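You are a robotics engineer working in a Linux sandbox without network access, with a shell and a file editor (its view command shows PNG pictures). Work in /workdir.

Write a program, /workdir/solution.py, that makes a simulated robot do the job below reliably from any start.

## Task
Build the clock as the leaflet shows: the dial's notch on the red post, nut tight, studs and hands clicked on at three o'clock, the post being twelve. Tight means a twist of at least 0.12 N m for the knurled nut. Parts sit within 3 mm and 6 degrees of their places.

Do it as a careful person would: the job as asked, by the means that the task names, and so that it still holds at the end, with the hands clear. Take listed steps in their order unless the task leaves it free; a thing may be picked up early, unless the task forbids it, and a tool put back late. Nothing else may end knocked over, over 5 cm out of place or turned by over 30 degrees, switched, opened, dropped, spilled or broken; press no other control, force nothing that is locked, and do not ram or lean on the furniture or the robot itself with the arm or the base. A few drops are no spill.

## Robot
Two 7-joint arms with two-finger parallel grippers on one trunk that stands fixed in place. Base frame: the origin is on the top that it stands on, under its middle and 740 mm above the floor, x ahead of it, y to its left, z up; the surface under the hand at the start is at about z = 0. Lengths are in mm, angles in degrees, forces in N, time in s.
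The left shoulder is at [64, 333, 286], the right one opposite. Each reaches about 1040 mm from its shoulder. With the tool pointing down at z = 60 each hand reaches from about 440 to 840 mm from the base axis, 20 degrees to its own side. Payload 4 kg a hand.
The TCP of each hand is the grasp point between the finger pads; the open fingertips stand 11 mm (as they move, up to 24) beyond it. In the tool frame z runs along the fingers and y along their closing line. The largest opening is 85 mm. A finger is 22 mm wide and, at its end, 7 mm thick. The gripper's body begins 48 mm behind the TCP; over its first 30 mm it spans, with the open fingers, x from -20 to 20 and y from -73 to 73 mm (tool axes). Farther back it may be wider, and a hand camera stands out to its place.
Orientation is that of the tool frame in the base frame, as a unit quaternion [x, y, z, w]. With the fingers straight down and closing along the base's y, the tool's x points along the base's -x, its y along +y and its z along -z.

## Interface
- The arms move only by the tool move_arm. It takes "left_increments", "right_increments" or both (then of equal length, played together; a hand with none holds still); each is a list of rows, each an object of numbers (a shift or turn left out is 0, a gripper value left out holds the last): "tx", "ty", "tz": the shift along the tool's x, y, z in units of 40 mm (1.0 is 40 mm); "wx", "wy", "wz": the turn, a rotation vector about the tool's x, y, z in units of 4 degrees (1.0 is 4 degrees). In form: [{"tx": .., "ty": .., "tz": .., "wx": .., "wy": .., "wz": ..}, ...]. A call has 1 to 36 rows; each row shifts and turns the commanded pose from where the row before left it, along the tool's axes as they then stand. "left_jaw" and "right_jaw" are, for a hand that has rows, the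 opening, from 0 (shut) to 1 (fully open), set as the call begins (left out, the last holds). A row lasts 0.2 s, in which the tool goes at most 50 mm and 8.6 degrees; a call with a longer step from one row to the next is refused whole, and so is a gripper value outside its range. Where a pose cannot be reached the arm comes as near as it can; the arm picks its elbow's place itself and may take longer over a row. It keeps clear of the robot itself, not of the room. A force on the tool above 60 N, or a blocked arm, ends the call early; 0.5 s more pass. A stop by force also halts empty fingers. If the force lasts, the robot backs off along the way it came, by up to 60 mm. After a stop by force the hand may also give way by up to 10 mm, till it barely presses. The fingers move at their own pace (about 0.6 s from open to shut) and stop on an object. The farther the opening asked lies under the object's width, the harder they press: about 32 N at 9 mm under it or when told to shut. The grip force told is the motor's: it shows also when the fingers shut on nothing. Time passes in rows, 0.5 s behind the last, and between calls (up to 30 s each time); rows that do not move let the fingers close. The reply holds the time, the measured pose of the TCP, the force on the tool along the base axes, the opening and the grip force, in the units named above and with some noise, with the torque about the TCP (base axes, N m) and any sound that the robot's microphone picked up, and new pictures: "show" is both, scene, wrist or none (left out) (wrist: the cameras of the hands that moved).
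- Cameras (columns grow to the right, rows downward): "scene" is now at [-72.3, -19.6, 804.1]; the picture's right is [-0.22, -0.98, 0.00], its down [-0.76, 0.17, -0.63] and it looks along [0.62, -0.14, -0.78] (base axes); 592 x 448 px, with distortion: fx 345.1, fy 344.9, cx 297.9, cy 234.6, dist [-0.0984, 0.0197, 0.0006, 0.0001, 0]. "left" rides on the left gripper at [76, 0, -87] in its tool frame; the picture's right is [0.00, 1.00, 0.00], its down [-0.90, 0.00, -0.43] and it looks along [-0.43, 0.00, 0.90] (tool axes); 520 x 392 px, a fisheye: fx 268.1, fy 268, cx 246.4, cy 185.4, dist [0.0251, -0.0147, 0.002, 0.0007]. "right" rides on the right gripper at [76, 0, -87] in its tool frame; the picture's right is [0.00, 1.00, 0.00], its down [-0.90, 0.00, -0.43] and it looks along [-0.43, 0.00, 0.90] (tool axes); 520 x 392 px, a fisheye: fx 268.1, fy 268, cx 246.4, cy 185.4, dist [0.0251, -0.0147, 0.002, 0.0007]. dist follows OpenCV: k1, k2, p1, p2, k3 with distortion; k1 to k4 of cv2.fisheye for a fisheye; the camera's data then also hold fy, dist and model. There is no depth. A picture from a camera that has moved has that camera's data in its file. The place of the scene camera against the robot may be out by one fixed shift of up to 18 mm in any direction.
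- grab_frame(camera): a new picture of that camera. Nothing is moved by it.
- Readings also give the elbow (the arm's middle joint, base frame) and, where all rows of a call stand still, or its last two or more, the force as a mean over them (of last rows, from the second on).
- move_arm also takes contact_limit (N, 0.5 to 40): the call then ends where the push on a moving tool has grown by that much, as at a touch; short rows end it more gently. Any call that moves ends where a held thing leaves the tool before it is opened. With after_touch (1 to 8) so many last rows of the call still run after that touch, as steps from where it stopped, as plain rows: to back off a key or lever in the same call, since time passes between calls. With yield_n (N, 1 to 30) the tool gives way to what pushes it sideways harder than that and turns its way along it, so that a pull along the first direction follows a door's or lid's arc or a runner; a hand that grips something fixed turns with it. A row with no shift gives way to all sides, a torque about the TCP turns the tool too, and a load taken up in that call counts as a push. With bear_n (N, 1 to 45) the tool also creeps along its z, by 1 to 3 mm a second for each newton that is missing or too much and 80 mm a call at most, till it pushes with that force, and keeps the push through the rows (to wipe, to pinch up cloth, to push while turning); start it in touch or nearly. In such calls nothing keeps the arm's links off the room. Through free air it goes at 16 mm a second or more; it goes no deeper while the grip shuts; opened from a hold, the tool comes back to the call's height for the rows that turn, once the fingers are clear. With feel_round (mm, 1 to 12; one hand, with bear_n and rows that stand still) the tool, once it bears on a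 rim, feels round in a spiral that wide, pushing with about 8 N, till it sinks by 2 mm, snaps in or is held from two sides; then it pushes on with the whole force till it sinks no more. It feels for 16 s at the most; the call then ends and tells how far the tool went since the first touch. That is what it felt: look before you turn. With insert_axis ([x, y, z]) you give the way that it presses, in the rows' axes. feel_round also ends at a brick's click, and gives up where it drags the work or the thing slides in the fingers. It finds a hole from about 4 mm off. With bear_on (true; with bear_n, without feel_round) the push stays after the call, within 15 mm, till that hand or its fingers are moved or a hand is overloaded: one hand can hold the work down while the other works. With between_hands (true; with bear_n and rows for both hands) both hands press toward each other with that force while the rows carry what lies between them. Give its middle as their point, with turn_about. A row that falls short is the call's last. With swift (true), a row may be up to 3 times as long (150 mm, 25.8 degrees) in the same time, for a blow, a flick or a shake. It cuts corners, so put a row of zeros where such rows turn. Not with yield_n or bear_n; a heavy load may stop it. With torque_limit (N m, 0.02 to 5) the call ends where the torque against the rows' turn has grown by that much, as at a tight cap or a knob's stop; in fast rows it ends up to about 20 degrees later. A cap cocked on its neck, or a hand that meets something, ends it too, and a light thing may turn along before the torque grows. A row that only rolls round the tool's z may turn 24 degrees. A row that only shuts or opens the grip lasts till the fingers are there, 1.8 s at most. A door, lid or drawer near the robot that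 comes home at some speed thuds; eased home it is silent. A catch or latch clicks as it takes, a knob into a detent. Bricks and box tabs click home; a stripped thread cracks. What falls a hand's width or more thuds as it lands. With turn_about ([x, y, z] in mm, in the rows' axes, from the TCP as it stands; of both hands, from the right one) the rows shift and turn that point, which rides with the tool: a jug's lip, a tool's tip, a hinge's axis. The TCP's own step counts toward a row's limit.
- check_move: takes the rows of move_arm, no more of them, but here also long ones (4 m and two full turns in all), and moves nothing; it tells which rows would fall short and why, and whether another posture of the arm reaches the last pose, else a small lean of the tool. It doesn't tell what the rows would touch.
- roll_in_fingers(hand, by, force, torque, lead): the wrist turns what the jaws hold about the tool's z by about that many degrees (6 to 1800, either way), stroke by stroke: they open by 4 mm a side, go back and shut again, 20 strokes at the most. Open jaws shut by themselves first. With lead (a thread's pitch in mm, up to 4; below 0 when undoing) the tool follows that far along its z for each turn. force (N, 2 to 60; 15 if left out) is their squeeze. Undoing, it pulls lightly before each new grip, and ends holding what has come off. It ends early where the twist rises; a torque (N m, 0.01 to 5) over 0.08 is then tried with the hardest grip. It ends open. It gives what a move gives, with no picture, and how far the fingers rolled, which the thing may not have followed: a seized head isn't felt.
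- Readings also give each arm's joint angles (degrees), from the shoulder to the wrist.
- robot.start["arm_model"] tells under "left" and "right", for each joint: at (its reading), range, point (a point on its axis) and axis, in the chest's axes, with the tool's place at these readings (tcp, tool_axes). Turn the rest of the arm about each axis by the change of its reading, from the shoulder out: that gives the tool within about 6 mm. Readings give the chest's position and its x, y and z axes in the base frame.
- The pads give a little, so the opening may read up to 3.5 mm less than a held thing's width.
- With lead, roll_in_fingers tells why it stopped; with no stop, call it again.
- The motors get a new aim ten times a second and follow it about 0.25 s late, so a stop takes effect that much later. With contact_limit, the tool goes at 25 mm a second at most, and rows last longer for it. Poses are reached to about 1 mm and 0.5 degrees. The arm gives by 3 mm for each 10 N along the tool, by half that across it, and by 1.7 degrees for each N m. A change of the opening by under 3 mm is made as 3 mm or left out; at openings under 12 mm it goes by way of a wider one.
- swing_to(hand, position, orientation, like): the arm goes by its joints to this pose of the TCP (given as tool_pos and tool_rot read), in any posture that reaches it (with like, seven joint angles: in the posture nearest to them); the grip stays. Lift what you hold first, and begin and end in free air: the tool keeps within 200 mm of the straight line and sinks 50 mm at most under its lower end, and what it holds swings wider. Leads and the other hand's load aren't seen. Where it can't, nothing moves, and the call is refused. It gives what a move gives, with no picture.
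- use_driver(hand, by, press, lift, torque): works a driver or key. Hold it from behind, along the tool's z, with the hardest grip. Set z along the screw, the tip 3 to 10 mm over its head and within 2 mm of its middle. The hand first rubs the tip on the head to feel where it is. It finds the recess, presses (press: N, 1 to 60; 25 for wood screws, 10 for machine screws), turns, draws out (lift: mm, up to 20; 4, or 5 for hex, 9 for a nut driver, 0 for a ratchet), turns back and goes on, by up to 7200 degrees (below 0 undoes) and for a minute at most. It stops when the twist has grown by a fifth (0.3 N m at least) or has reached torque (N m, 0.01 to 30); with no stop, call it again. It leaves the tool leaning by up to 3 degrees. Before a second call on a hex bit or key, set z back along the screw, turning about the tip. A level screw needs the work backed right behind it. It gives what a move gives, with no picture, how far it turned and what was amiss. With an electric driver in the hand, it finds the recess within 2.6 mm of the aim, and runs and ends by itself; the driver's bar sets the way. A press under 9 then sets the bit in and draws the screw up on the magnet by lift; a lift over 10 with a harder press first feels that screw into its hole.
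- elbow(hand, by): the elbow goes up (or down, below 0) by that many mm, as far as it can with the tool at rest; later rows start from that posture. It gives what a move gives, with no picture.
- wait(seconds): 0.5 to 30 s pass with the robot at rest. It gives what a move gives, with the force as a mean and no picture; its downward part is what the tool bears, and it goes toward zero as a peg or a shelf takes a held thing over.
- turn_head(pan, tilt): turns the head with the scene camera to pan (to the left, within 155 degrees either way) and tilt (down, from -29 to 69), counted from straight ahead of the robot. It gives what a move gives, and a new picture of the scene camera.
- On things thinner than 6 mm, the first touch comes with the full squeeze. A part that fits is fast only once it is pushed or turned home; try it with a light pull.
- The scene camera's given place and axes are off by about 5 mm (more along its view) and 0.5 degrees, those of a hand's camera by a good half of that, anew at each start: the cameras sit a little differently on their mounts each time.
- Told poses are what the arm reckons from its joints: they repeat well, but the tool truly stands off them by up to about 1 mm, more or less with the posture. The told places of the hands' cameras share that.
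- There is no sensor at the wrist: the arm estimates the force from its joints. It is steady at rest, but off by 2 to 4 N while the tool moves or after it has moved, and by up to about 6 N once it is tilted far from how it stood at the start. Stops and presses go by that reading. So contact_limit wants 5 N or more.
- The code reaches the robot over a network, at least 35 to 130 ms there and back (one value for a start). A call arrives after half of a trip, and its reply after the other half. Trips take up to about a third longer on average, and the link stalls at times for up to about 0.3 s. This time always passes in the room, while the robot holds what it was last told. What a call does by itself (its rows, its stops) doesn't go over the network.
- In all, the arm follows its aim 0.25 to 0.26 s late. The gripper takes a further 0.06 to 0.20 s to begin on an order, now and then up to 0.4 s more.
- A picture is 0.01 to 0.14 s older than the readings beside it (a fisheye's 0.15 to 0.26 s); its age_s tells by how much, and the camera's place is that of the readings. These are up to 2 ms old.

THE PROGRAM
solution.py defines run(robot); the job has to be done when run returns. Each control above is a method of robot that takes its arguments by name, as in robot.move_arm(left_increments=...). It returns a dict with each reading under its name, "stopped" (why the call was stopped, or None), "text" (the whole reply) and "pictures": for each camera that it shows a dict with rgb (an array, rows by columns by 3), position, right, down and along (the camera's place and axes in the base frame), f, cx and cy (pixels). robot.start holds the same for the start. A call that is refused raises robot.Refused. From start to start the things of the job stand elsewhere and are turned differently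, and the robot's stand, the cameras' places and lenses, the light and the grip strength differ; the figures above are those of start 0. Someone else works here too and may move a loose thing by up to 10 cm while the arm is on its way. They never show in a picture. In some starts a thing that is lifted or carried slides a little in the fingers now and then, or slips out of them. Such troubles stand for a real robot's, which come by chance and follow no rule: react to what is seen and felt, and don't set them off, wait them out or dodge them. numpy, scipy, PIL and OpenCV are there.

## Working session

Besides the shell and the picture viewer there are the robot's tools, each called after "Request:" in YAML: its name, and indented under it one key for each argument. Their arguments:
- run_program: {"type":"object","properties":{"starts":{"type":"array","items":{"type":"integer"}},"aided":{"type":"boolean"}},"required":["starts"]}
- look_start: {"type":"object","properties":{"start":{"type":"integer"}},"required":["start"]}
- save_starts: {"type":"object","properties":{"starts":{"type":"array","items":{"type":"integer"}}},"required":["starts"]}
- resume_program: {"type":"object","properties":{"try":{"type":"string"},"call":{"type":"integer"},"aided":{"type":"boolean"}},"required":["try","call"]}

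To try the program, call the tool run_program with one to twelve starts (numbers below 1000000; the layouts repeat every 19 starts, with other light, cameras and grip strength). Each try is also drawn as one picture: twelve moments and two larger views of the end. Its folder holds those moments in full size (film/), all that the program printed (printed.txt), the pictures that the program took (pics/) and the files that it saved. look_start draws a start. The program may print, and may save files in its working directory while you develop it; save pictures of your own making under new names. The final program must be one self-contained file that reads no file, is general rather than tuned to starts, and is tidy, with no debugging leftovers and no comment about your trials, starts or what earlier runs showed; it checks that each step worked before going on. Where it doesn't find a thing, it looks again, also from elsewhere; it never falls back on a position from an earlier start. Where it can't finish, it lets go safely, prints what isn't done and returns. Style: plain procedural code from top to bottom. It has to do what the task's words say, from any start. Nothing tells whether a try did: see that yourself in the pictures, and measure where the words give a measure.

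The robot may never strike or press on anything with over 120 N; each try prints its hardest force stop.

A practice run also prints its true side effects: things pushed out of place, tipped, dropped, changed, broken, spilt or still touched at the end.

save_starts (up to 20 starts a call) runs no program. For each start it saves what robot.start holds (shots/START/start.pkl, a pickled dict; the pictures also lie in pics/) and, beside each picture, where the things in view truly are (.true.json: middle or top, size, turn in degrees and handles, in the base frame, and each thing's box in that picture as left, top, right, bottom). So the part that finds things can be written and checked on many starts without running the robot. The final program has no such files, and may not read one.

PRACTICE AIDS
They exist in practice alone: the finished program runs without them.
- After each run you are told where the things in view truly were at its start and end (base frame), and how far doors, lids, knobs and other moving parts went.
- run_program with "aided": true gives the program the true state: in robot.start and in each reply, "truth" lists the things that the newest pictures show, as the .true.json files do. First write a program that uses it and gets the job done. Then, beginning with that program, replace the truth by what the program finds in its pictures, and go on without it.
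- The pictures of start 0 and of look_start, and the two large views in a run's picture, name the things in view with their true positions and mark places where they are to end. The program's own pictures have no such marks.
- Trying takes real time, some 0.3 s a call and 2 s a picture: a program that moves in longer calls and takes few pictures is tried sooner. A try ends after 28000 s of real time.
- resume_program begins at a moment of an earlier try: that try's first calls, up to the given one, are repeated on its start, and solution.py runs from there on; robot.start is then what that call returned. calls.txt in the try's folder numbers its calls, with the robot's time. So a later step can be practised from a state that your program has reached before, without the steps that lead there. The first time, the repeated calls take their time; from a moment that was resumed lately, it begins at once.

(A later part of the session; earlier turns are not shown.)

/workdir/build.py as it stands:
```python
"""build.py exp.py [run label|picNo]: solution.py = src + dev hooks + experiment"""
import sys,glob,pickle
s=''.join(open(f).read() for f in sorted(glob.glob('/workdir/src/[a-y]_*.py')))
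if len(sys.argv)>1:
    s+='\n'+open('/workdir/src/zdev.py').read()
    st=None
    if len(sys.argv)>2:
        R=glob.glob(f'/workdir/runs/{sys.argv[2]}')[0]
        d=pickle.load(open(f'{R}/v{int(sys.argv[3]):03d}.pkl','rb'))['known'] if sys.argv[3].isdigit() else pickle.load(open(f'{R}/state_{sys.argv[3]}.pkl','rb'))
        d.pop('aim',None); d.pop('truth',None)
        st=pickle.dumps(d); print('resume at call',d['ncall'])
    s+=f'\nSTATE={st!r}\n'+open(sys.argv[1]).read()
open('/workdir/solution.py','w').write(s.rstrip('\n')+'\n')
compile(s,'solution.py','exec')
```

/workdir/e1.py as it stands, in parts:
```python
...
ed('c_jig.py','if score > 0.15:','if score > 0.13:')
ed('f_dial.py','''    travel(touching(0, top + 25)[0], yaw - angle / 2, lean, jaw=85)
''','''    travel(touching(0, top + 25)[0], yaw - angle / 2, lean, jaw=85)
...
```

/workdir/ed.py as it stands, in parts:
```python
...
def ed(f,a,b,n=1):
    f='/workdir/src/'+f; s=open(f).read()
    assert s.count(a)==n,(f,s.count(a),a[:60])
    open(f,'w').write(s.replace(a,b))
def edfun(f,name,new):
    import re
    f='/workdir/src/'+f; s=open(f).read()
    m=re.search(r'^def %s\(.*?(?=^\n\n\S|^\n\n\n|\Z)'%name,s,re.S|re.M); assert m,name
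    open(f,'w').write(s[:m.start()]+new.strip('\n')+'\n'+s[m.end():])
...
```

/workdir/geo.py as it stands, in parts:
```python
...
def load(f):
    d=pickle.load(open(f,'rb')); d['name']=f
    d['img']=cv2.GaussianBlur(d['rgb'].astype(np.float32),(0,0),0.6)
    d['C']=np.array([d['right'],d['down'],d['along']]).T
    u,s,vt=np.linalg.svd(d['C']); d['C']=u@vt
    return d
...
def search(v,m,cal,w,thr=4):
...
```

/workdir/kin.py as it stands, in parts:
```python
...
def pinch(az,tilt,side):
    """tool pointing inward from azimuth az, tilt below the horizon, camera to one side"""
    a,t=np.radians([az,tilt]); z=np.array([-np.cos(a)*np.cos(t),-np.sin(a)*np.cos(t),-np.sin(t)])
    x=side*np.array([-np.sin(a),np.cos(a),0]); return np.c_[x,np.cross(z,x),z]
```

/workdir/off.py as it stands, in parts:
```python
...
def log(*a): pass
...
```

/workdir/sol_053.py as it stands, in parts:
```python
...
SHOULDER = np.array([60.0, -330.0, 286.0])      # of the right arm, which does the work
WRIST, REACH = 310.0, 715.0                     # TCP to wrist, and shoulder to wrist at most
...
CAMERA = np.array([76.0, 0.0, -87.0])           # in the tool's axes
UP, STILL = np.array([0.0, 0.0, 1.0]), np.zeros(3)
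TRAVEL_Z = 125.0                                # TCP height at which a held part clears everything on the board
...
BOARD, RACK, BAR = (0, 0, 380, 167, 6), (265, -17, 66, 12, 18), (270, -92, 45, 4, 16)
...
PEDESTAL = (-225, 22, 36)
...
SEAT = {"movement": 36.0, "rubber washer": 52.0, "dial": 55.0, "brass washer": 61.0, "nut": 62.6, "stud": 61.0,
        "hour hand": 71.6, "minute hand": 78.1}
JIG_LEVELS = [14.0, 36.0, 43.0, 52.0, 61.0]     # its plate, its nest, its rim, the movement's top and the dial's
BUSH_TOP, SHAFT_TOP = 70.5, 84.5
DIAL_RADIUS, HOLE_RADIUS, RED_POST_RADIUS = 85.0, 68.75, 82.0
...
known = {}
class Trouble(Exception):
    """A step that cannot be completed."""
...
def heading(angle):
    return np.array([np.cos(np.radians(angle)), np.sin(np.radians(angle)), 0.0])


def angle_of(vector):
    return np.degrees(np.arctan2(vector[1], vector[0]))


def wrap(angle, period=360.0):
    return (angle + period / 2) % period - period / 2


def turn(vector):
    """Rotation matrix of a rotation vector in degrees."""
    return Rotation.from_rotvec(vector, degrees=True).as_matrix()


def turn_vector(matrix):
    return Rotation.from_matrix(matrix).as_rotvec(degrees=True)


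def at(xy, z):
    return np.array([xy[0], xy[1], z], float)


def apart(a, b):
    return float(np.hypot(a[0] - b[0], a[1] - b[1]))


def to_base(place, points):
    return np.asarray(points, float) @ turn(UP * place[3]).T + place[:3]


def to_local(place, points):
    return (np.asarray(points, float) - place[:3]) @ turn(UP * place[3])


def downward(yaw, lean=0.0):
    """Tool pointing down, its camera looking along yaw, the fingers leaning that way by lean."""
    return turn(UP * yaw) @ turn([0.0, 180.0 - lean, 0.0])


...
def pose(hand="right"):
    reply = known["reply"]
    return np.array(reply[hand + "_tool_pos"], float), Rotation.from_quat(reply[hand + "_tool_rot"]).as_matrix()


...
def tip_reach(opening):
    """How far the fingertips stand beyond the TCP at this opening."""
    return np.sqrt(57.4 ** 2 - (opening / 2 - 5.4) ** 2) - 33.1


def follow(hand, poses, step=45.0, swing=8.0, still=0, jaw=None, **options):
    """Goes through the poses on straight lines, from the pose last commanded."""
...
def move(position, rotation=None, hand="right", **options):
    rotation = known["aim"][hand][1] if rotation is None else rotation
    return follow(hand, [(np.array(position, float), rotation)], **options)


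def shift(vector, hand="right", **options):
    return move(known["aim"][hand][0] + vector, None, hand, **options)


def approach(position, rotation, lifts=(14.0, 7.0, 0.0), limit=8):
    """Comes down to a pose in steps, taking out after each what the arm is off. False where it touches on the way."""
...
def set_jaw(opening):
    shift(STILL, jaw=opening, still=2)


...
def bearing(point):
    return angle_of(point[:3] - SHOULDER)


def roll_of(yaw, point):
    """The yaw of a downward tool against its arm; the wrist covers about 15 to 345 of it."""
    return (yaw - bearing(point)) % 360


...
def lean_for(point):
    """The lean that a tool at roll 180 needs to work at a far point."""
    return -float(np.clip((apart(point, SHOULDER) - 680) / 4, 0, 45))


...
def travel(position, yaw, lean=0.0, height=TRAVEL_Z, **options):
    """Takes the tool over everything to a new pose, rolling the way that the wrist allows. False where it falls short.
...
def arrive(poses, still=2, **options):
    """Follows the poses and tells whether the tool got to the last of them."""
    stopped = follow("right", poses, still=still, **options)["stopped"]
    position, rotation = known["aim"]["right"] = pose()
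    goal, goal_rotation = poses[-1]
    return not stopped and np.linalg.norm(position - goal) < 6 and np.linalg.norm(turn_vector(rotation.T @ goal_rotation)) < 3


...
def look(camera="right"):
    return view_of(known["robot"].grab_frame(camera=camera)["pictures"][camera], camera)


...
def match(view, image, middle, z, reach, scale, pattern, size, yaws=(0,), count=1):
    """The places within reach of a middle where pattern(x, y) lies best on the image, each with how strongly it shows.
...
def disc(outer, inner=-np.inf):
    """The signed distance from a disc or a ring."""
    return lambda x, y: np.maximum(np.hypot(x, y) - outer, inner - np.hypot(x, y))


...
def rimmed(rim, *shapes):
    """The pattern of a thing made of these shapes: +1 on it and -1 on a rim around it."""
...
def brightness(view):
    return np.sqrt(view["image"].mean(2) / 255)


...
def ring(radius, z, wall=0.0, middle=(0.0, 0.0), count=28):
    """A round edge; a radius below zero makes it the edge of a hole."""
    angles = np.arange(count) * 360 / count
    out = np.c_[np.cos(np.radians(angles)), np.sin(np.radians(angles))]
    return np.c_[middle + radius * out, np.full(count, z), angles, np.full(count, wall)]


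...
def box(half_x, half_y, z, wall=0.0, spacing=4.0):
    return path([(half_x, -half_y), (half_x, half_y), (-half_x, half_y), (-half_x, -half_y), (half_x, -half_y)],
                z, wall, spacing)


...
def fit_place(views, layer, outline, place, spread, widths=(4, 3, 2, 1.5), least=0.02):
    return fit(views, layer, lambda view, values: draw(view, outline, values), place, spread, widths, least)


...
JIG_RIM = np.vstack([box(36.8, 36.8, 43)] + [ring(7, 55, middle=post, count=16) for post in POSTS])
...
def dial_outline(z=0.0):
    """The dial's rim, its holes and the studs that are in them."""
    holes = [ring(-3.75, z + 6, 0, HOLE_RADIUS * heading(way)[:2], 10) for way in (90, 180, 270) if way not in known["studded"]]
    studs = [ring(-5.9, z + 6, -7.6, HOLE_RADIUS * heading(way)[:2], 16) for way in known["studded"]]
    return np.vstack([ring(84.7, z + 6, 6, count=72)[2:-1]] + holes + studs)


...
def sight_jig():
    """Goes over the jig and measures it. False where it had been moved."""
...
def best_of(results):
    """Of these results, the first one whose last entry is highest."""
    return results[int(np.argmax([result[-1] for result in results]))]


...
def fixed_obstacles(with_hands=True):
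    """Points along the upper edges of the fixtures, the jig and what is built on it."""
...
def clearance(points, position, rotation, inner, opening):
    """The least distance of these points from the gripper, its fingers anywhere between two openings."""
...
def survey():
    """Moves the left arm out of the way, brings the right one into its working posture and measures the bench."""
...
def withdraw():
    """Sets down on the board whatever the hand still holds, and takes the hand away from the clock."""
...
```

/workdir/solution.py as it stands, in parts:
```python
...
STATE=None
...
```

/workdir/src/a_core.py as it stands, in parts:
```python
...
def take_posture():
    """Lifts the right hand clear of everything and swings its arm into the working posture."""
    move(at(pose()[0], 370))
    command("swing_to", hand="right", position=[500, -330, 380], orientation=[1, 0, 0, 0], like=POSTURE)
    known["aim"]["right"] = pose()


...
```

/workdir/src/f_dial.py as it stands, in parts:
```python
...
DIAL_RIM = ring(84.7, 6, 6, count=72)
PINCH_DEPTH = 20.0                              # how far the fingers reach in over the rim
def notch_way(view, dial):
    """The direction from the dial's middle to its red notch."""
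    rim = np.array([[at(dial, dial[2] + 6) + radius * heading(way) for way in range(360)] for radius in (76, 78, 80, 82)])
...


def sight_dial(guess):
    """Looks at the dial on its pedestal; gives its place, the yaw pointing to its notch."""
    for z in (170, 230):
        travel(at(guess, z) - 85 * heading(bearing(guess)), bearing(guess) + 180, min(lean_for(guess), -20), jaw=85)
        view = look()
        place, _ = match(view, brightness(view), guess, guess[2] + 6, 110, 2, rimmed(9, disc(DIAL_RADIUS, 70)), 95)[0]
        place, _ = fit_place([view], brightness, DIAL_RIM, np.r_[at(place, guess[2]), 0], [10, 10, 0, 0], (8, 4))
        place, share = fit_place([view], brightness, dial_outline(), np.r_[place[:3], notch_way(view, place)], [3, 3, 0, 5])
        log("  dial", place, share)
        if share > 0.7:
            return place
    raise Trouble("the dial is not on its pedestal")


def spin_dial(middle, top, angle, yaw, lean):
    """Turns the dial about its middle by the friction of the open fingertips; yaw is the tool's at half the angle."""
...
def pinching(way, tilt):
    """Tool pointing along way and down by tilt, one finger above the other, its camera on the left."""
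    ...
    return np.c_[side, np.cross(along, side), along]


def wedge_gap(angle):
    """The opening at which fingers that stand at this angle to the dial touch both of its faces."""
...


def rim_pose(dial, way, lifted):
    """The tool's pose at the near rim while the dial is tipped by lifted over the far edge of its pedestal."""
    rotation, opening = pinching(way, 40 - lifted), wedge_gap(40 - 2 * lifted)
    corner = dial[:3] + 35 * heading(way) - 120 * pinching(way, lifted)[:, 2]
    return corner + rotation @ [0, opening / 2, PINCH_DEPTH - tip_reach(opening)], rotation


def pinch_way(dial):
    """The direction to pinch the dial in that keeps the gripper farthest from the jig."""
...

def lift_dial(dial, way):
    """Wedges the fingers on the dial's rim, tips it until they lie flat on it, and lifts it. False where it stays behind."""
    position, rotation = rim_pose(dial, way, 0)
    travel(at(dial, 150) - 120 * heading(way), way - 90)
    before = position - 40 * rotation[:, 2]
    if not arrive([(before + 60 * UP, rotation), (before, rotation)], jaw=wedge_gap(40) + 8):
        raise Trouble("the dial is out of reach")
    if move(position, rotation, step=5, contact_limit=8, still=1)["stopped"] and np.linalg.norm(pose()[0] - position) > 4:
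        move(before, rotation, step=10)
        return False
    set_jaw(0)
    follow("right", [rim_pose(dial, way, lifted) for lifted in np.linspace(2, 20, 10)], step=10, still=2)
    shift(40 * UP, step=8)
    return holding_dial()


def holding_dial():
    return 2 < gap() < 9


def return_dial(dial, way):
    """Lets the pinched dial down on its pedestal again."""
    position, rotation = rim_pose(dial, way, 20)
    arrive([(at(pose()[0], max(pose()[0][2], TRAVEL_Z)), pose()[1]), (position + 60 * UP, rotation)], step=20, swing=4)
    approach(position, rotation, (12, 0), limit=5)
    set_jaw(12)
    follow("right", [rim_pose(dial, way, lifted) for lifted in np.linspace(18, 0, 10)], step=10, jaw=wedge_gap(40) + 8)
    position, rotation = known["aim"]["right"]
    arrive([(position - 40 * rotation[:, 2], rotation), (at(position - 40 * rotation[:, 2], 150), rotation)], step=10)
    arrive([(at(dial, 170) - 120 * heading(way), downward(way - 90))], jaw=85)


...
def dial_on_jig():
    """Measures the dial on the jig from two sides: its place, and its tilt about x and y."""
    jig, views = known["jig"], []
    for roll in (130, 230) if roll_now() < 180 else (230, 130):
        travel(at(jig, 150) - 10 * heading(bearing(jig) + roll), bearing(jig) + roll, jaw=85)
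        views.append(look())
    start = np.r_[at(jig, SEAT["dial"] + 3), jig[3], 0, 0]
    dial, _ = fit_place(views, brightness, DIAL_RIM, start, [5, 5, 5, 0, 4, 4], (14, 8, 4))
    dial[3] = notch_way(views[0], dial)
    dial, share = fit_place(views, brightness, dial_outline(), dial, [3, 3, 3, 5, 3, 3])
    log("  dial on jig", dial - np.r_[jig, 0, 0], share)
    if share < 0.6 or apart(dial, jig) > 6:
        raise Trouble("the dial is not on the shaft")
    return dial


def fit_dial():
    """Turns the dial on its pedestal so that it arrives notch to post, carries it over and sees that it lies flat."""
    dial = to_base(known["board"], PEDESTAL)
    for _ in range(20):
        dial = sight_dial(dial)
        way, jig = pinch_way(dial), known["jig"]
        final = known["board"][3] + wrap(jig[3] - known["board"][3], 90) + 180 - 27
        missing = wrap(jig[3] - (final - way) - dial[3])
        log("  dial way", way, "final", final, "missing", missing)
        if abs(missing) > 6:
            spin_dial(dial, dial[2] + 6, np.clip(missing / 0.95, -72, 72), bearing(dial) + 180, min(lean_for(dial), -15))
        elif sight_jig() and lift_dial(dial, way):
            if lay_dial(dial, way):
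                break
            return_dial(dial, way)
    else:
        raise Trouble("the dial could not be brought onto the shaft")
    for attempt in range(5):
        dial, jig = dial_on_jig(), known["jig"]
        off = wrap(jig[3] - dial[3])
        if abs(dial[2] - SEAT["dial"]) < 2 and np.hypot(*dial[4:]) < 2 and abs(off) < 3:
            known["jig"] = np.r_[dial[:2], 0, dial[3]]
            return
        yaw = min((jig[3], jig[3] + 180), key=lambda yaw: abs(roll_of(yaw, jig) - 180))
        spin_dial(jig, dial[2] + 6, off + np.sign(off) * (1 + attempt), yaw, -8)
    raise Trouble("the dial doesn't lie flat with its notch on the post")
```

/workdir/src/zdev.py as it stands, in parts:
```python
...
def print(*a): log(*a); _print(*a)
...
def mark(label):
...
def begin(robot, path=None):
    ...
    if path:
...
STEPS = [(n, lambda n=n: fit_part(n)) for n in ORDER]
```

```bash
cd /workdir && python - <<'E'
from ed import *
f='f_dial.py'
edfun(f,'sight_dial','''
def sight_dial():
    """Looks at the dial on its pedestal; gives its place, the yaw pointing to its notch. None where it doesn't lie there."""
    home = to_base(known["board"], PEDESTAL)
    for z in (170, 230):
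        travel(at(home, z) - 85 * heading(bearing(home)), bearing(home) + 180, min(lean_for(home), -20), jaw=85)
        view = look()
        place, _ = match(view, brightness(view), home, home[2] + 6, 110, 2, rimmed(9, disc(DIAL_RADIUS, 70)), 95)[0]
        place, _ = fit_place([view], brightness, DIAL_RIM, np.r_[at(place, home[2]), 0], [10, 10, 0, 0], (8, 4))
        place, share = fit_place([view], brightness, dial_outline(), np.r_[place[:3], notch_way(view, place)], [3, 3, 0, 5])
        log("  dial", place, share)
        if share > 0.7 and apart(place, home) < 15:
            return np.r_[place, 0, 0]
    return None


def find_dial():
    """Looks for a dial that has fallen; gives its place, and its tilt about x and y."""
    def view_over(point, z, aside=0):
        position = at(point, z) - 85 * heading(bearing(point)) + aside * heading(bearing(point) + 90)
        travel(position, bearing(point) + 180, min(lean_for(point), -20), jaw=85)
        return look()

    home, jig = to_base(known["board"], PEDESTAL), known["jig"][:3]
    for middle in ((home + jig) / 2, home, jig):
        view = view_over(middle, 280)
        place, _ = match(view, brightness(view), middle, 45, 180, 3, rimmed(9, disc(DIAL_RADIUS, 70)), 95)[0]
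        views = [view_over(place, 220, aside) for aside in (-60, 60)]
        dial, share = fit_place(views, brightness, DIAL_RIM, np.r_[place, 0, 0], [20, 20, 20, 0, 15, 15], (20, 14, 8, 4, 3, 2))
        log("  fallen dial", dial, share, np.round(to_local(known["board"], dial[:3])))
        if share > 0.7:
            return dial
    raise Trouble("the dial is not in sight")
''')
edfun(f,'rim_pose','''
def dial_axes(dial, way):
    """The axes of a pinching tool that points along way and lies flat in the dial's plane."""
    normal = turn(UP * dial[3]) @ turn([*dial[4:], 0])[:, 2]
    along = np.cross(heading(way + 90), normal)
    along /= np.linalg.norm(along)
    return np.c_[np.cross(normal, along), normal, along]


def rim_pose(dial, way, lifted, wedge=40):
    """The tool's pose at the near rim. It begins at the angle wedge to the dial, which it tips by lifted over its support."""
    axes, opening = dial_axes(dial, way), wedge_gap(wedge - 2 * lifted)
    rotation = axes @ turn([wedge - lifted, 0, 0])
    corner = dial[:3] + 35 * axes[:, 2] - 120 * axes @ turn([lifted, 0, 0])[:, 2]
    return corner + rotation @ [0, opening / 2, PINCH_DEPTH - tip_reach(opening)], rotation
''')
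edfun(f,'lift_dial','''
def pinch_of_fallen(dial):
    """The direction and the wedge angle to pinch a fallen dial in that leave the most room round the gripper, and that room."""
    def room(way, wedge):
        position, rotation = rim_pose(dial, way, 0, wedge)
        wrist = position - WRIST * rotation[:, 2]
        by_leaflet = to_local(board, wrist)[1] > 110 + 0.3 * wrist[2]
        if by_leaflet or wrist[2] < 120 or np.linalg.norm(wrist - SHOULDER) > REACH - 10:
            return -np.inf
        gaps = [clearance(obstacles, position - back * rotation[:, 2], rotation, 0, wedge_gap(wedge) + 8) for back in (0, 15, 30)]
        return min(*gaps, np.linalg.norm(obstacles - position - rotation @ CAMERA, axis=1).min() - 30) - wedge / 20

    board, jig = known["board"], known["jig"]
    ground = at(dial, BOARD[4]) + np.mgrid[-200:200:5, -200:200:5, 0:1].reshape(3, -1).T
    ground[np.abs(to_local(jig, ground)[:, :2]).max(1) < 86, 2] = JIG_LEVELS[0]
    walls = np.vstack([JIG_RIM[:, :3] - depth * UP for depth in (10, 20, 30)] + [box(28, 28, JIG_LEVELS[3])[:, :3]])
    obstacles = np.vstack([fixed_obstacles(), ground, to_base(jig, walls), to_base(board, PEDESTAL + ring(35, 0)[:, :3])])
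    return best_of([(way, wedge, room(way, wedge)) for way in board[3] + np.arange(110, 235, 5) for wedge in (10, 20, 30, 40)])


def lift_dial(dial, way, wedge=40):
    """Wedges the fingers on the dial's rim, tips it until they lie flat on it, and lifts it. False where it stays behind."""
    position, rotation = rim_pose(dial, way, 0, wedge)
    travel(at(dial, 150) - 120 * heading(way), way - 90)
    before = position - 40 * rotation[:, 2]
    if not arrive([(before + 60 * UP, rotation), (before, rotation)], jaw=wedge_gap(wedge) + 8):
        raise Trouble("the dial is out of reach")
    if not move(position, rotation, step=5, contact_limit=8, still=1)["stopped"] or np.linalg.norm(pose()[0] - position) < 4:
        set_jaw(0)
        follow("right", [rim_pose(dial, way, part * wedge, wedge) for part in np.linspace(0.05, 0.5, 10)], step=10, still=2)
        shift(40 * UP, step=8)
    if not holding_dial():
        leave_dial(dial, way)
    return holding_dial()
''')
edfun(f,'return_dial','''
def leave_dial(dial, way):
    """Draws the fingers back from the dial's rim and rights the tool."""
    position, rotation = known["aim"]["right"]
    back = position - 40 * rotation[:, 2]
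    arrive([(back, rotation), (at(back, max(back[2], 150)), rotation)], step=10)
    arrive([(at(dial, 170) - 120 * heading(way), downward(way - 90))], jaw=85)


def return_dial():
    """Lets the pinched dial down on its pedestal again."""
    dial = np.r_[to_base(known["board"], PEDESTAL), 0, 0, 0]
    way = pinch_way(dial)
    position, rotation = rim_pose(dial, way, 20)
    arrive([(at(pose()[0], 175), pose()[1]), (position + 60 * UP, rotation)], step=20, swing=4)
    if holding_dial():
        approach(position, rotation, (12, 0), limit=5)
    if holding_dial():
        set_jaw(12)
        follow("right", [rim_pose(dial, way, lifted) for lifted in np.linspace(18, 0, 10)], step=10, jaw=wedge_gap(40) + 8)
    leave_dial(dial, way)


def drag_dial(dial, home):
    """Drags a dial that lies over the edge of its pedestal onto it, under the shut fingertips."""
    yaw, lean = bearing(home) + 180, min(lean_for(home), lean_for(dial), -15)
    tip = downward(yaw, lean) @ [-11, 0, tip_reach(0)]
    if not travel(at(dial, dial[2] + 28) - tip, yaw, lean, height=160, jaw=0):
        raise Trouble("the dial is out of reach")
    shift(-30 * UP, step=2, contact_limit=5)
    shift(at(home - dial[:3], 0), step=4, bear_n=8, insert_axis=[float(value) for value in -UP @ pose()[1]])
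    known["aim"]["right"] = pose()
    shift(40 * UP, step=10)


def recover_dial():
    """Brings a dial that has fallen back to its pedestal: by dragging where it lies over that, else by its raised rim."""
    dial, home = find_dial(), to_base(known["board"], PEDESTAL)
    if apart(dial, known["jig"]) < 6 and dial[2] < BUSH_TOP:
        raise Trouble("the dial is stuck on the shaft")
    nearest = dial[:3] + DIAL_RADIUS * dial_axes(dial, angle_of(home - dial[:3]))[:, 2]
    way, wedge, room = pinch_of_fallen(dial)
    log("  recover: nearest z", nearest[2], "way", wrap(way - known["board"][3] - 180), wedge, "room", room)
    if nearest[2] > home[2] - 2 and apart(dial, home) < DIAL_RADIUS + 35:
        drag_dial(dial, home)
    elif room < -5:
        raise Trouble("the dial has fallen where it can't be taken up")
    elif lift_dial(dial, way, wedge):
        return_dial()
''')
ed(f,'''    """Measures the dial on the jig from two sides: its place, and its tilt about x and y."""''','''    """Measures the dial on the jig from two sides: its place, and its tilt about x and y. None where it is off the shaft."""''')
ed(f,'''    if share < 0.6 or apart(dial, jig) > 6:
        raise Trouble("the dial is not on the shaft")
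    return dial
''','''    return dial if share > 0.6 and apart(dial, jig) < 6 else None
''')
edfun(f,'fit_dial','''
def seat_dial():
    """Turns the dial on the shaft until it lies flat with its notch on the post. False where it isn't on the shaft."""
    for attempt in range(5):
        dial, jig = dial_on_jig(), known["jig"]
        if dial is None:
            return False
        off = wrap(jig[3] - dial[3])
        if abs(dial[2] - SEAT["dial"]) < 2 and np.hypot(*dial[4:]) < 2 and abs(off) < 3:
            known["jig"] = np.r_[dial[:2], 0, dial[3]]
            return True
        yaw = min((jig[3], jig[3] + 180), key=lambda yaw: abs(roll_of(yaw, jig) - 180))
        spin_dial(jig, dial[2] + 6, off + np.sign(off) * (1 + attempt), yaw, -8)
    raise Trouble("the dial doesn't lie flat with its notch on the post")


def fit_dial():
    """Turns the dial on its pedestal so that it arrives notch to post, carries it over and sees that it lies flat."""
    for _ in range(24):
        dial = sight_dial()
        if dial is None:
            recover_dial()
            continue
        way, jig = pinch_way(dial), known["jig"]
        final = known["board"][3] + wrap(jig[3] - known["board"][3], 90) + 180 - 27
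        missing = wrap(jig[3] - (final - way) - dial[3])
        log("  dial way", way, "final", final, "missing", missing)
        if abs(missing) > 6:
            spin_dial(dial, dial[2] + 6, np.clip(missing / 0.95, -72, 72), bearing(dial) + 180, min(lean_for(dial), -15))
        elif sight_jig() and lift_dial(dial, way):
            if not lay_dial(dial, way):
                return_dial()
            elif seat_dial():
                return
    raise Trouble("the dial could not be brought onto the shaft")
''')
E
cat > d5.py <<'E'
from off import *
F=pickle.load(open('fallen.pkl','rb'))
old={}
exec(open('sol_053.py').read(),old)
d=np.array([800,-500,36,77.,0,0])
print(max(np.abs(rim_pose(d,-70,l)[i]-old['rim_pose'](d[:4],-70,l)[i]).max() for l in (0,10,20) for i in (0,1)))
for s,(dial,k) in F.items():
    known.update(k); t=time.time()
    home=to_base(known['board'],PEDESTAL)
    nearest = dial[:3] + DIAL_RADIUS * dial_axes(dial, angle_of(home - dial[:3]))[:, 2]
    way,wedge,room=pinch_of_fallen(dial)
    print(s,'nearest z %.0f apart %.0f'%(nearest[2],apart(dial,home)),'way %.0f'%wrap(way-known['board'][3]-180),wedge,'room %.1f'%room,'t%.1f'%(time.time()-t))
E
python d5.py
cat > dr.py <<'E'
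RNG=np.random.RandomState()
_lay=lay_dial
LEFT=[3]
def lay_dial(dial, way):
    if not LEFT[0]: return _lay(dial,way)
    LEFT[0]-=1
    def carrying(middle, z, way, tilt):
        return at(middle, z) - pinching(way, tilt) @ [0, -3, DIAL_RADIUS - PINCH_DEPTH + tip_reach(6)], pinching(way, tilt)
    jig = known["jig"]
    final = way + wrap(jig[3] - dial[3])
    f=RNG.uniform(0.22,1.0)
    a=carrying(dial, TRAVEL_Z, way, 20); b=carrying(jig, TRAVEL_Z, final, 8)
    def mix(f): return a[0]+(b[0]-a[0])*f, a[1]@turn(turn_vector(a[1].T@b[1])*f)
    arrive([a, mix(max(f-0.15,0))], step=20, swing=4, still=0)
    follow("right",[mix(f)], step=12, swing=4, still=3, jaw=70)
    log('DROP f %.2f'%f)
    arrive([(known["aim"]["right"][0] + 80 * UP-30*heading(way), known["aim"]["right"][1])])
    arrive([(at(jig, 190) - 60 * heading(final), downward(final - 90))], jaw=85)
    return True
def run(robot):
    begin(robot,STATE)
    RNG.seed(int(abs(robot.start['right_tool_pos'][0]*10)))
    import traceback
    if STATE is not None: LEFT[0]=2
    try:
        if STATE is None: survey(); mark('survey')
        for name, step in STEPS[:3]:
            if name in known['fitted']: continue
            step(); known["fitted"].append(name); mark(name.replace(' ','_'))
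        print('dial on')
    except Trouble as trouble:
        print('Stopped',trouble,'drops left',LEFT)
    except Exception:
        print(traceback.format_exc()[-900:])
    withdraw()
E
python build.py dr.py 064_start156 dropped
```

```text
1.1368683772161603e-13
151 nearest z 55 apart 56 way 35 40 room -17.9 t0.1
152 nearest z 37 apart 109 way -50 40 room 12.2 t0.1
153 nearest z 36 apart 13 way 25 40 room 3.9 t0.1
154 nearest z 31 apart 138 way -60 20 room 3.4 t0.1
156 nearest z 15 apart 123 way 45 30 room 5.7 t0.1
157 nearest z 48 apart 74 way -40 40 room -17.4 t0.0
158 nearest z 10 apart 122 way 30 20 room 4.5 t0.1
159 nearest z 9 apart 121 way -35 20 room 6.6 t0.1
160 nearest z 37 apart 76 way -35 40 room 0.2 t0.1
161 nearest z 11 apart 121 way 45 30 room 5.6 t0.1
162 nearest z 47 apart 109 way 50 30 room -5.3 t0.1
163 nearest z 17 apart 124 way 50 30 room 7.0 t0.1
resume at call 121
```

Request:
resume_program:
  try: "064_start156"
  call: 121
  aided: true

```text
start 156: the program ran to its end; ended at 247 s after 32 calls; force stops 0; side effects: none; picture: runs/065_start156/film.png
truly, at the start (base frame, mm): clock jig middle [645.0, -473.0, 38.0], turned 135.0 degrees; clock movement middle [680.0, -310.0, 30.0], turned 43.0 degrees; rubber washer middle [557.0, -214.0, 17.0], turned 135.0 degrees; poured dial middle [808.0, -627.0, 39.0], turned 100.0 degrees; brass washer middle [521.0, -179.0, 17.0], turned 135.0 degrees; knurled nut middle [602.0, -361.0, 10.0], turned -148.0 degrees; hour stud middle [578.0, -267.0, 13.0], turned 80.0 degrees; hour stud middle [539.0, -174.0, 13.0], turned 161.0 degrees; hour stud middle [509.0, -224.0, 13.0], turned -88.0 degrees; hour stud middle [474.0, -177.0, 13.0], turned -171.0 degrees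; hour hand middle [477.0, -351.0, 21.0], turned 135.0 degrees; minute hand middle [432.0, -383.0, 21.0], turned 45.0 degrees; leaflet middle [424.0, -640.0, 133.0], turned 140.0 degrees; clock work board middle [665.0, -453.0, 18.0], turned 135.0 degrees
truly, at the end (base frame, mm): clock jig middle [645.0, -473.0, 38.0], turned 135.0 degrees; clock movement middle [649.0, -468.0, 60.0], turned -135.0 degrees; rubber washer middle [648.0, -469.0, 54.0], turned 14.0 degrees; poured dial middle [812.0, -626.0, 39.0], turned 124.0 degrees; brass washer middle [522.0, -179.0, 17.0], turned 135.0 degrees; knurled nut middle [602.0, -361.0, 10.0], turned -148.0 degrees; hour stud middle [578.0, -267.0, 13.0], turned 80.0 degrees; hour stud middle [539.0, -174.0, 13.0], turned 161.0 degrees; hour stud middle [509.0, -224.0, 13.0], turned -88.0 degrees; hour stud middle [474.0, -177.0, 13.0], turned -171.0 degrees; hour hand middle [477.0, -351.0, 21.0], turned 135.0 degrees; minute hand middle [432.0, -383.0, 21.0], turned 45.0 degrees; clock work board middle [665.0, -453.0, 18.0], turned 135.0 degrees; leaflet middle [430.0, -634.0, 133.0], turned 138.0 degrees
Stopped the arm has run into something drops left [2]
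```

```bash
cd /workdir && cat > lg4.sh <<'E'
#!/bin/bash
for d in runs/$1*; do echo "## $d"; grep "DROP\|fallen\|recover\|Stopped\|dial on\|lowered\|left the\|Error" $d/log.txt | sed 's/\(\.[0-9]\)[0-9]*/\1/g; s/  */ /g' | cut -c1-140; done
E
chmod +x lg4.sh; ./lg4.sh 065; sed -n 1,60p runs/065*/log.txt | grep -v pic | cut -c1-150
```

```text
## runs/065_start156
 fallen dial [ 740.8 -523.4 38.9 0. 4.4 22.4] 0.9 [-105. -3. 39.]
 recover: nearest z 14.7 way 45.0 30 room 5.6
Stopped the arm has run into something drops left [2]
   [122] t187 {right: 6, right_jaw: 1.0} p[729.4, -594.2, 170.3] e[-0.1  0.2  0.3] F[0.2, 1.4, 1.5] g85.1/0.0  
  dial [ 718.69 -667.93   36.    105.61] 0.045454545454545456
   [124] t189 {right: 4, right_jaw: 1.0} p[729.2, -594.8, 230.3] e[-0.3 -0.4  0.3] F[3.6, 0.4, 1.7] g85.1/0.1  
  dial [ 768.86 -521.53   36.    285.  ] 0.05263157894736842
   [126] t191 {right: 5, right_jaw: 1.0} p[648.0, -518.6, 280.1] e[0.5 1.9 0.1] F[1.1, -0.8, 1.6] g85.1/0.0  
   [128] t194 {right: 4, right_jaw: 1.0} p[649.7, -558.0, 219.7] e[ 0.3 -1.3 -0.3] F[4.0, -1.1, 0.6] g85.1/0.1  
   [130] t195 {right: 5, right_jaw: 1.0} p[681.0, -441.1, 220.0] e[-0.6 -0.   0. ] F[0.7, -0.8, 2.0] g85.1/0.2  
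  fallen dial [ 740.83 -523.41   38.99    0.      4.46   22.49] 0.9791666666666666 [-105.   -3.   39.]
  recover: nearest z 14.72902572771373 way 45.00000000000003 30 room 5.626253375874658
   [132] t200 {right: 18} p[620.5, -524.0, 150.2] e[-0.3 -0.4  0.2] F[0.8, 1.2, 0.0] g85.1/0.2  
   [133] t202 {right: 9, right_jaw: 0.31} p[642.7, -525.5, 112.4] e[-0.1  0.4  0.2] F[0.5, 0.7, 1.1] g26.3/0.1  
   [134] t204 {right: 10, cl: 8} p[667.4, -524.5, 80.4] e[ 0.3 -0.2 -0.1] F[2.7, -2.1, 1.4] g26.3/0.1  
   [135] t206 {right: 3, right_jaw: 0.0} p[668.0, -524.1, 82.8] e[0.9 0.2 2.3] F[0.9, -1.2, 3.0] g16.0/24.6  
   [136] t209 {right: 12} p[675.9, -525.2, 105.3] e[-0.5  1.   1.8] F[-0.6, 1.7, 2.6] g7.3/24.5  
   [137] t210 {right: 5} p[676.7, -525.6, 143.3] e[ 0.3  0.6 -0.2] F[0.3, 0.8, -1.7] g5.9/24.6  
  pinch rooms [15, 12, 7, 5, -6, -16, -20, -19, -5, 4]
   [138] t215 {right: 22} p[781.3, -548.4, 140.8] e[ 0.5  1.4 -0.5] F[1.2, 1.7, -1.2] g5.9/24.4  
   [139] t216 {right: 2} p[781.2, -550.1, 94.0] e[ 0.4 -0.3  0.7] F[0.7, 1.1, -0.8] g5.9/24.1  
   [140] t218 {right: 5, cl: 5} p[781.1, -550.4, 81.5] e[ 0.5 -0.8  0.7] F[0.8, 0.2, -0.1] g5.9/24.1  
   [141] t219 {right: 3, right_jaw: 0.14} p[781.0, -550.4, 81.4] e[ 0.4 -0.8  0.6] F[0.6, 0.6, 0.4] g12.0/0.0  
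   [142] t222 {right: 10, right_jaw: 0.38} p[781.5, -550.8, 48.3] e[ 0.4 -0.4  0.4] F[0.4, 0.4, 1.2] g32.8/0.0  
   [143] t225 {right: 15} p[770.9, -521.9, 150.0] e[ 0.4 -0.3  0. ] F[-0.6, 1.2, 1.9] g32.8/0.0  
   [144] t227 {right: 9, right_jaw: 1.0} p[769.9, -519.4, 156.3] e[  2.6  -6.5 -13.7] F[1.0, 1.5, 0.9] g85.1/0.1  
   [145] t230 {right: 12, right_jaw: 1.0} p[729.0, -594.3, 169.9] e[-0.5  0.1 -0.1] F[1.9, 1.0, -0.3] g85.1/0.0  
  dial [ 808.86 -626.26   36.    162.17] 0.98989898989899
  pinch rooms [16, 13, 7, 5, -5, -17, -20, -19, -5, 5]
  dial way 290.09013013971503 final 288.0509927050756 missing 64.91513480284414
   [147] t232 {right: 9, right_jaw: 1.0} p[811.4, -629.3, 82.3] e[0.4 0.1 0.4] F[1.9, -0.4, 2.0] g85.1/0.2  
   [148] t233 {right: 2} p[811.5, -629.0, 63.2] e[ 0.5  0.4 -0.7] F[0.6, -0.2, 3.5] g85.1/0.2  
   [149] t236 {right: 11, cl: 5} p[811.3, -630.1, 56.1] e[ 0.3 -0.7  7.2] F[1.2, -1.0, 2.0] g85.1/0.0 stopped in row 11 (right hand): the force on the
   [150] t237 {right: 4} p[811.1, -629.5, 56.3] e[ 0.1 -0.1  4.2] F[2.0, -1.4, 5.5] g85.1/0.1  
Stopped the arm has run into something drops left [2]
   [152] t244 {right: 5} p[814.0, -640.6, 128.6] e[ 0.  -2.6  3.6] F[1.2, -0.3, 0.9] g85.1/0.0  {'the right upper arm leant on something, up to 18 N':
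   [153] t247 {right: 14, right_jaw: 1.0} p[522.8, -310.0, 279.8] e[-0.3 -0.  -0.2] F[0.3, -1.5, 0.4] g85.1/0.1  {'the right upper arm leant on someth
```

```bash
cd /workdir && python - <<'E'
import re
for d,lo in (('065_start156',0),('064_start156',92)):
    t=open(f'runs/{d}/texts.txt').read()
    for b in re.split(r'(?m)^(?=\[\d+\] t:)',t)[1:]:
        n=int(re.match(r'\[(\d+)\]',b).group(1))
        if n<lo: continue
        g=lambda k:re.search(k+r': (.*)',b).group(1)
        x=[l for l in b.split('\n') if 'leant' in l or 'outside' in l]
        print(n,g('right_tool_pos'),g('right_joint angles'),g('right_elbow'),str(x)[:150] if x else '')
    print()
E
```

```text
122 [729.4, -594.2, 170.3] [-16.4, 43.1, 9.6, 77.5, -13.6, 29.0, 10.2] [335.0, -417.1, 592.0] 
124 [729.2, -594.8, 230.3] [-14.7, 39.5, 13.0, 72.8, -14.4, 37.7, 10.0] [318.0, -404.1, 610.0] 
126 [648.0, -518.6, 280.1] [-9.1, 29.8, 14.6, 75.5, -9.5, 55.8, 6.3] [267.0, -369.1, 650.0] 
128 [649.7, -558.0, 219.7] [-15.9, 34.4, 11.3, 79.0, -12.9, 47.9, 15.7] [288.0, -400.9, 632.2] 
130 [681.0, -441.1, 220.0] [-0.9, 34.3, 14.1, 79.4, -8.8, 47.3, 0.7] [297.9, -338.9, 633.0] 
132 [620.5, -524.0, 150.2] [-25.5, 46.9, -13.2, 65.8, 10.3, 68.5, 102.6] [334.1, -467.0, 574.0] 
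133 [642.7, -525.5, 112.4] [-47.5, 43.2, -30.0, 105.0, 1.8, 3.4, 115.6] [248.0, -545.2, 595.1] 
134 [667.4, -524.5, 80.4] [-44.2, 48.2, -27.8, 101.3, 2.8, 1.7, 115.3] [280.0, -552.0, 567.9] 
135 [668.0, -524.1, 82.8] [-44.7, 48.2, -28.4, 102.0, 3.0, 0.3, 115.5] [277.2, -554.0, 567.9] 
136 [675.9, -525.2, 105.3] [-54.8, 53.8, -39.4, 111.0, 6.7, -21.2, 121.0] [249.0, -610.0, 537.0] 
137 [676.7, -525.6, 143.3] [-55.4, 48.5, -40.5, 109.9, 5.8, -15.3, 118.6] [232.0, -590.9, 568.1] 
138 [781.3, -548.4, 140.8] [2.7, 66.7, -4.8, 64.8, -92.0, -68.2, 142.4] [446.0, -317.1, 453.0] 
139 [781.2, -550.1, 94.0] [3.1, 71.9, -3.9, 62.7, -91.2, -68.0, 139.1] [459.1, -314.1, 416.9] 
140 [781.1, -550.4, 81.5] [3.2, 73.2, -3.8, 62.1, -90.9, -67.9, 138.3] [462.2, -313.0, 408.1] 
141 [781.0, -550.4, 81.4] [3.2, 73.2, -3.8, 62.1, -90.9, -67.9, 138.3] [462.2, -313.0, 408.1] 
142 [781.5, -550.8, 48.3] [-5.8, 69.8, -14.6, 58.8, -102.4, -60.6, 154.7] [452.1, -375.9, 432.0] 
143 [770.9, -521.9, 150.0] [-4.8, 60.0, -17.8, 61.4, -106.2, -67.0, 160.4] [421.9, -366.0, 498.1] 
144 [769.9, -519.4, 156.3] [-18.5, 65.3, -50.0, 50.3, -100.3, -80.4, 175.6] [418.0, -457.9, 465.9] 
145 [729.0, -594.3, 169.9] [-48.8, 57.1, -59.2, 75.8, -109.3, -48.8, 135.9] [284.1, -599.0, 519.1] 
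147 [811.4, -629.3, 82.3] [-26.4, 72.3, -44.0, 42.9, -106.4, -61.7, 110.1] [415.1, -513.9, 418.0] 
148 [811.5, -629.0, 63.2] [-26.4, 73.8, -43.8, 42.7, -106.2, -60.8, 109.7] [416.9, -516.0, 407.9] 
149 [811.3, -630.1, 56.1] [-26.5, 74.3, -43.6, 42.8, -105.9, -60.3, 109.3] [418.1, -517.2, 404.0] 
150 [811.1, -629.5, 56.3] [-26.7, 74.0, -43.3, 44.0, -105.3, -59.5, 108.5] [417.1, -517.1, 405.9] 
152 [814.0, -640.6, 128.6] [-47.4, 79.6, -84.2, 50.1, -97.3, -59.3, 175.5] [331.1, -641.0, 367.9] ['the right upper arm leant on something, up to 18 N']
153 [522.8, -310.0, 279.8] [-37.7, 51.4, -90.7, 81.8, -128.2, -95.7, 133.7] [310.0, -537.9, 552.8] ['the right upper arm leant on something, up to 17 N']

92 [649.5, -467.6, 115.5] [-12.8, 49.5, 1.2, 65.7, -1.2, 64.7, 0.5] [370.8, -406.0, 558.9] 
93 [649.6, -467.6, 115.6] [-12.8, 49.5, 1.2, 65.7, -1.2, 64.7, 0.5] [370.8, -406.0, 558.9] 
94 [729.2, -595.0, 168.9] [-20.9, 43.1, 1.8, 77.4, -3.4, 28.2, 2.7] [326.9, -436.9, 593.2] 
96 [810.0, -629.0, 82.0] [-10.6, 63.3, 17.9, 52.0, -4.7, 37.8, -23.1] [429.0, -404.8, 472.9] 
97 [809.8, -628.4, 62.8] [-10.4, 64.4, 17.9, 53.4, -4.8, 34.9, -23.5] [433.0, -404.0, 466.1] 
98 [810.5, -628.8, 56.0] [-10.5, 65.1, 17.9, 53.3, -4.9, 34.3, -23.6] [434.9, -405.1, 462.0] 
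99 [810.1, -628.7, 56.0] [-10.4, 64.9, 18.0, 53.9, -4.8, 33.8, -23.7] [435.0, -404.2, 462.0] 
100 [812.0, -625.5, 56.3] [-31.4, 65.5, -14.1, 52.7, -0.8, 33.9, 26.6] [384.0, -533.9, 460.9] 
101 [810.4, -625.4, 86.5] [-31.2, 63.2, -13.8, 51.9, -0.8, 37.3, 26.1] [377.0, -529.1, 477.0] 
102 [728.4, -594.1, 170.4] [-21.5, 43.1, 0.5, 76.7, -1.1, 29.4, 0.8] [326.0, -439.9, 592.8] 
104 [648.2, -468.2, 119.5] [-13.5, 49.1, -0.4, 65.8, 0.4, 65.0, -0.1] [368.1, -408.9, 560.9] 
106 [753.4, -506.4, 146.3] [-14.4, 75.5, -2.9, 2.8, 2.9, 101.6, 30.3] [453.1, -437.0, 392.2] 
107 [770.8, -520.4, 73.8] [14.6, 66.7, 26.8, 63.3, 35.1, 44.2, -9.7] [437.1, -238.0, 450.0] 
108 [781.7, -549.1, 47.1] [11.5, 70.4, 27.0, 60.2, 35.2, 42.0, -9.7] [451.1, -256.8, 424.0] 
109 [783.4, -549.2, 51.3] [12.1, 70.7, 27.8, 59.6, 35.4, 42.7, -10.5] [450.7, -251.8, 422.0] 
110 [781.8, -548.3, 81.4] [23.2, 78.7, 43.2, 63.2, 42.8, 43.0, -28.0] [443.0, -173.8, 364.0] 
111 [781.1, -548.8, 121.3] [23.4, 74.2, 43.0, 65.0, 43.1, 43.3, -25.0] [435.1, -176.1, 397.0] 
112 [681.0, -443.7, 146.8] [43.9, 73.1, 49.3, 83.4, 42.9, 48.4, -37.3] [357.0, -56.1, 404.0] 
113 [658.2, -420.6, 144.0] [47.7, 74.6, 49.3, 85.0, 42.0, 51.6, -39.6] [339.0, -34.2, 393.0] 
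114 [648.0, -391.3, 223.8] [51.4, 65.5, 50.5, 86.1, 43.0, 56.9, -33.2] [306.0, -34.1, 455.9] 
115 [711.2, -489.5, 230.2] [-12.3, 57.9, 7.7, 26.5, -6.6, 95.7, 32.7] [408.1, -410.9, 509.0] 
116 [671.7, -527.0, 279.5] [-11.3, 36.8, 13.8, 61.8, -10.0, 67.4, 5.9] [307.1, -385.0, 622.1] 
118 [644.4, -560.1, 220.3] [-16.3, 34.0, 11.0, 79.4, -12.3, 48.1, 15.3] [284.9, -402.0, 634.1] 
120 [677.8, -443.7, 219.2] [-1.3, 33.9, 13.7, 80.2, -8.4, 46.7, 0.3] [296.0, -341.1, 633.9] 
```

View /workdir/runs/065_start156/film.png

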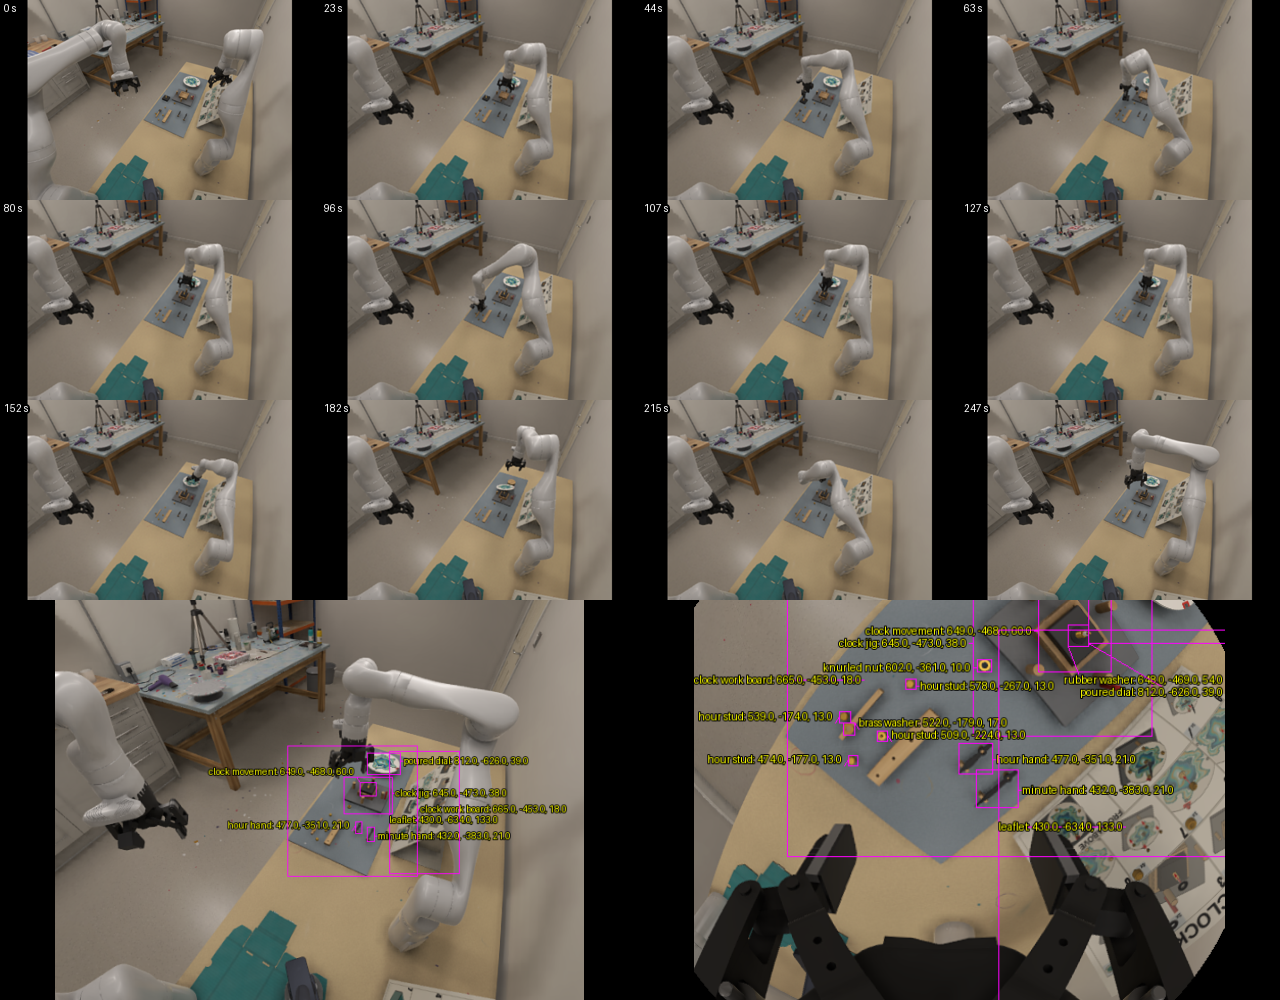

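```bash
cd /workdir && python - <<'E'
from ed import *
f='f_dial.py'
ed(f,'''    """The direction and the wedge angle to pinch a fallen dial in that leave the most room round the gripper, and that room."""
''','''    """The direction and the wedge angle to pinch a fallen dial in that leave the most room round the gripper, and that room.

    A pinch from the left of the arm is preferred, since the wrist may flip over in any other."""
''')
ed(f,'''        return min(*gaps, np.linalg.norm(obstacles - position - rotation @ CAMERA, axis=1).min() - 30) - wedge / 20
''','''        return min(*gaps, np.linalg.norm(obstacles - position - rotation @ CAMERA, axis=1).min() - 30)
''')
ed(f,'''    return best_of([(way, wedge, room(way, wedge)) for way in board[3] + np.arange(110, 235, 5) for wedge in (10, 20, 30, 40)])
''','''    pinches = [(way, wedge, room(way, wedge)) for way in bearing(dial) + np.arange(-100, 20, 4) for wedge in (10, 20, 30, 40)]
    return max(pinches, key=lambda pinch: min(pinch[2], 8) - pinch[1] / 20 - 6 * (pinch[0] > bearing(dial) - 30))
''')
ed(f,'''    arrive([(at(dial, 170) - 120 * heading(way), downward(way - 90))], jaw=85)
''','''    if known["reply"]["right_joint angles"][5] < 0:
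        set_jaw(85)
        take_posture()
    else:
        arrive([(at(dial, 170) - 120 * heading(way), downward(way - 90))], jaw=85)
''')
ed(f,'room < -5','room < -4')
E
python d5.py; python build.py dr.py
```

```text
1.1368683772161603e-13
151 nearest z 55 apart 56 way 35 40 room -15.2 t0.1
152 nearest z 37 apart 109 way -50 40 room 14.3 t0.1
153 nearest z 36 apart 13 way -33 40 room 5.7 t0.1
154 nearest z 31 apart 138 way -57 20 room 4.6 t0.1
156 nearest z 15 apart 123 way -39 10 room 1.8 t0.1
157 nearest z 48 apart 74 way -39 40 room -15.4 t0.1
158 nearest z 10 apart 122 way -33 40 room 6.1 t0.1
159 nearest z 9 apart 121 way -34 20 room 7.7 t0.1
160 nearest z 37 apart 76 way -35 40 room 1.7 t0.1
161 nearest z 11 apart 121 way -12 10 room 1.8 t0.1
162 nearest z 47 apart 109 way 54 30 room 1.7 t0.1
163 nearest z 17 apart 124 way 51 30 room 9.0 t0.1
```

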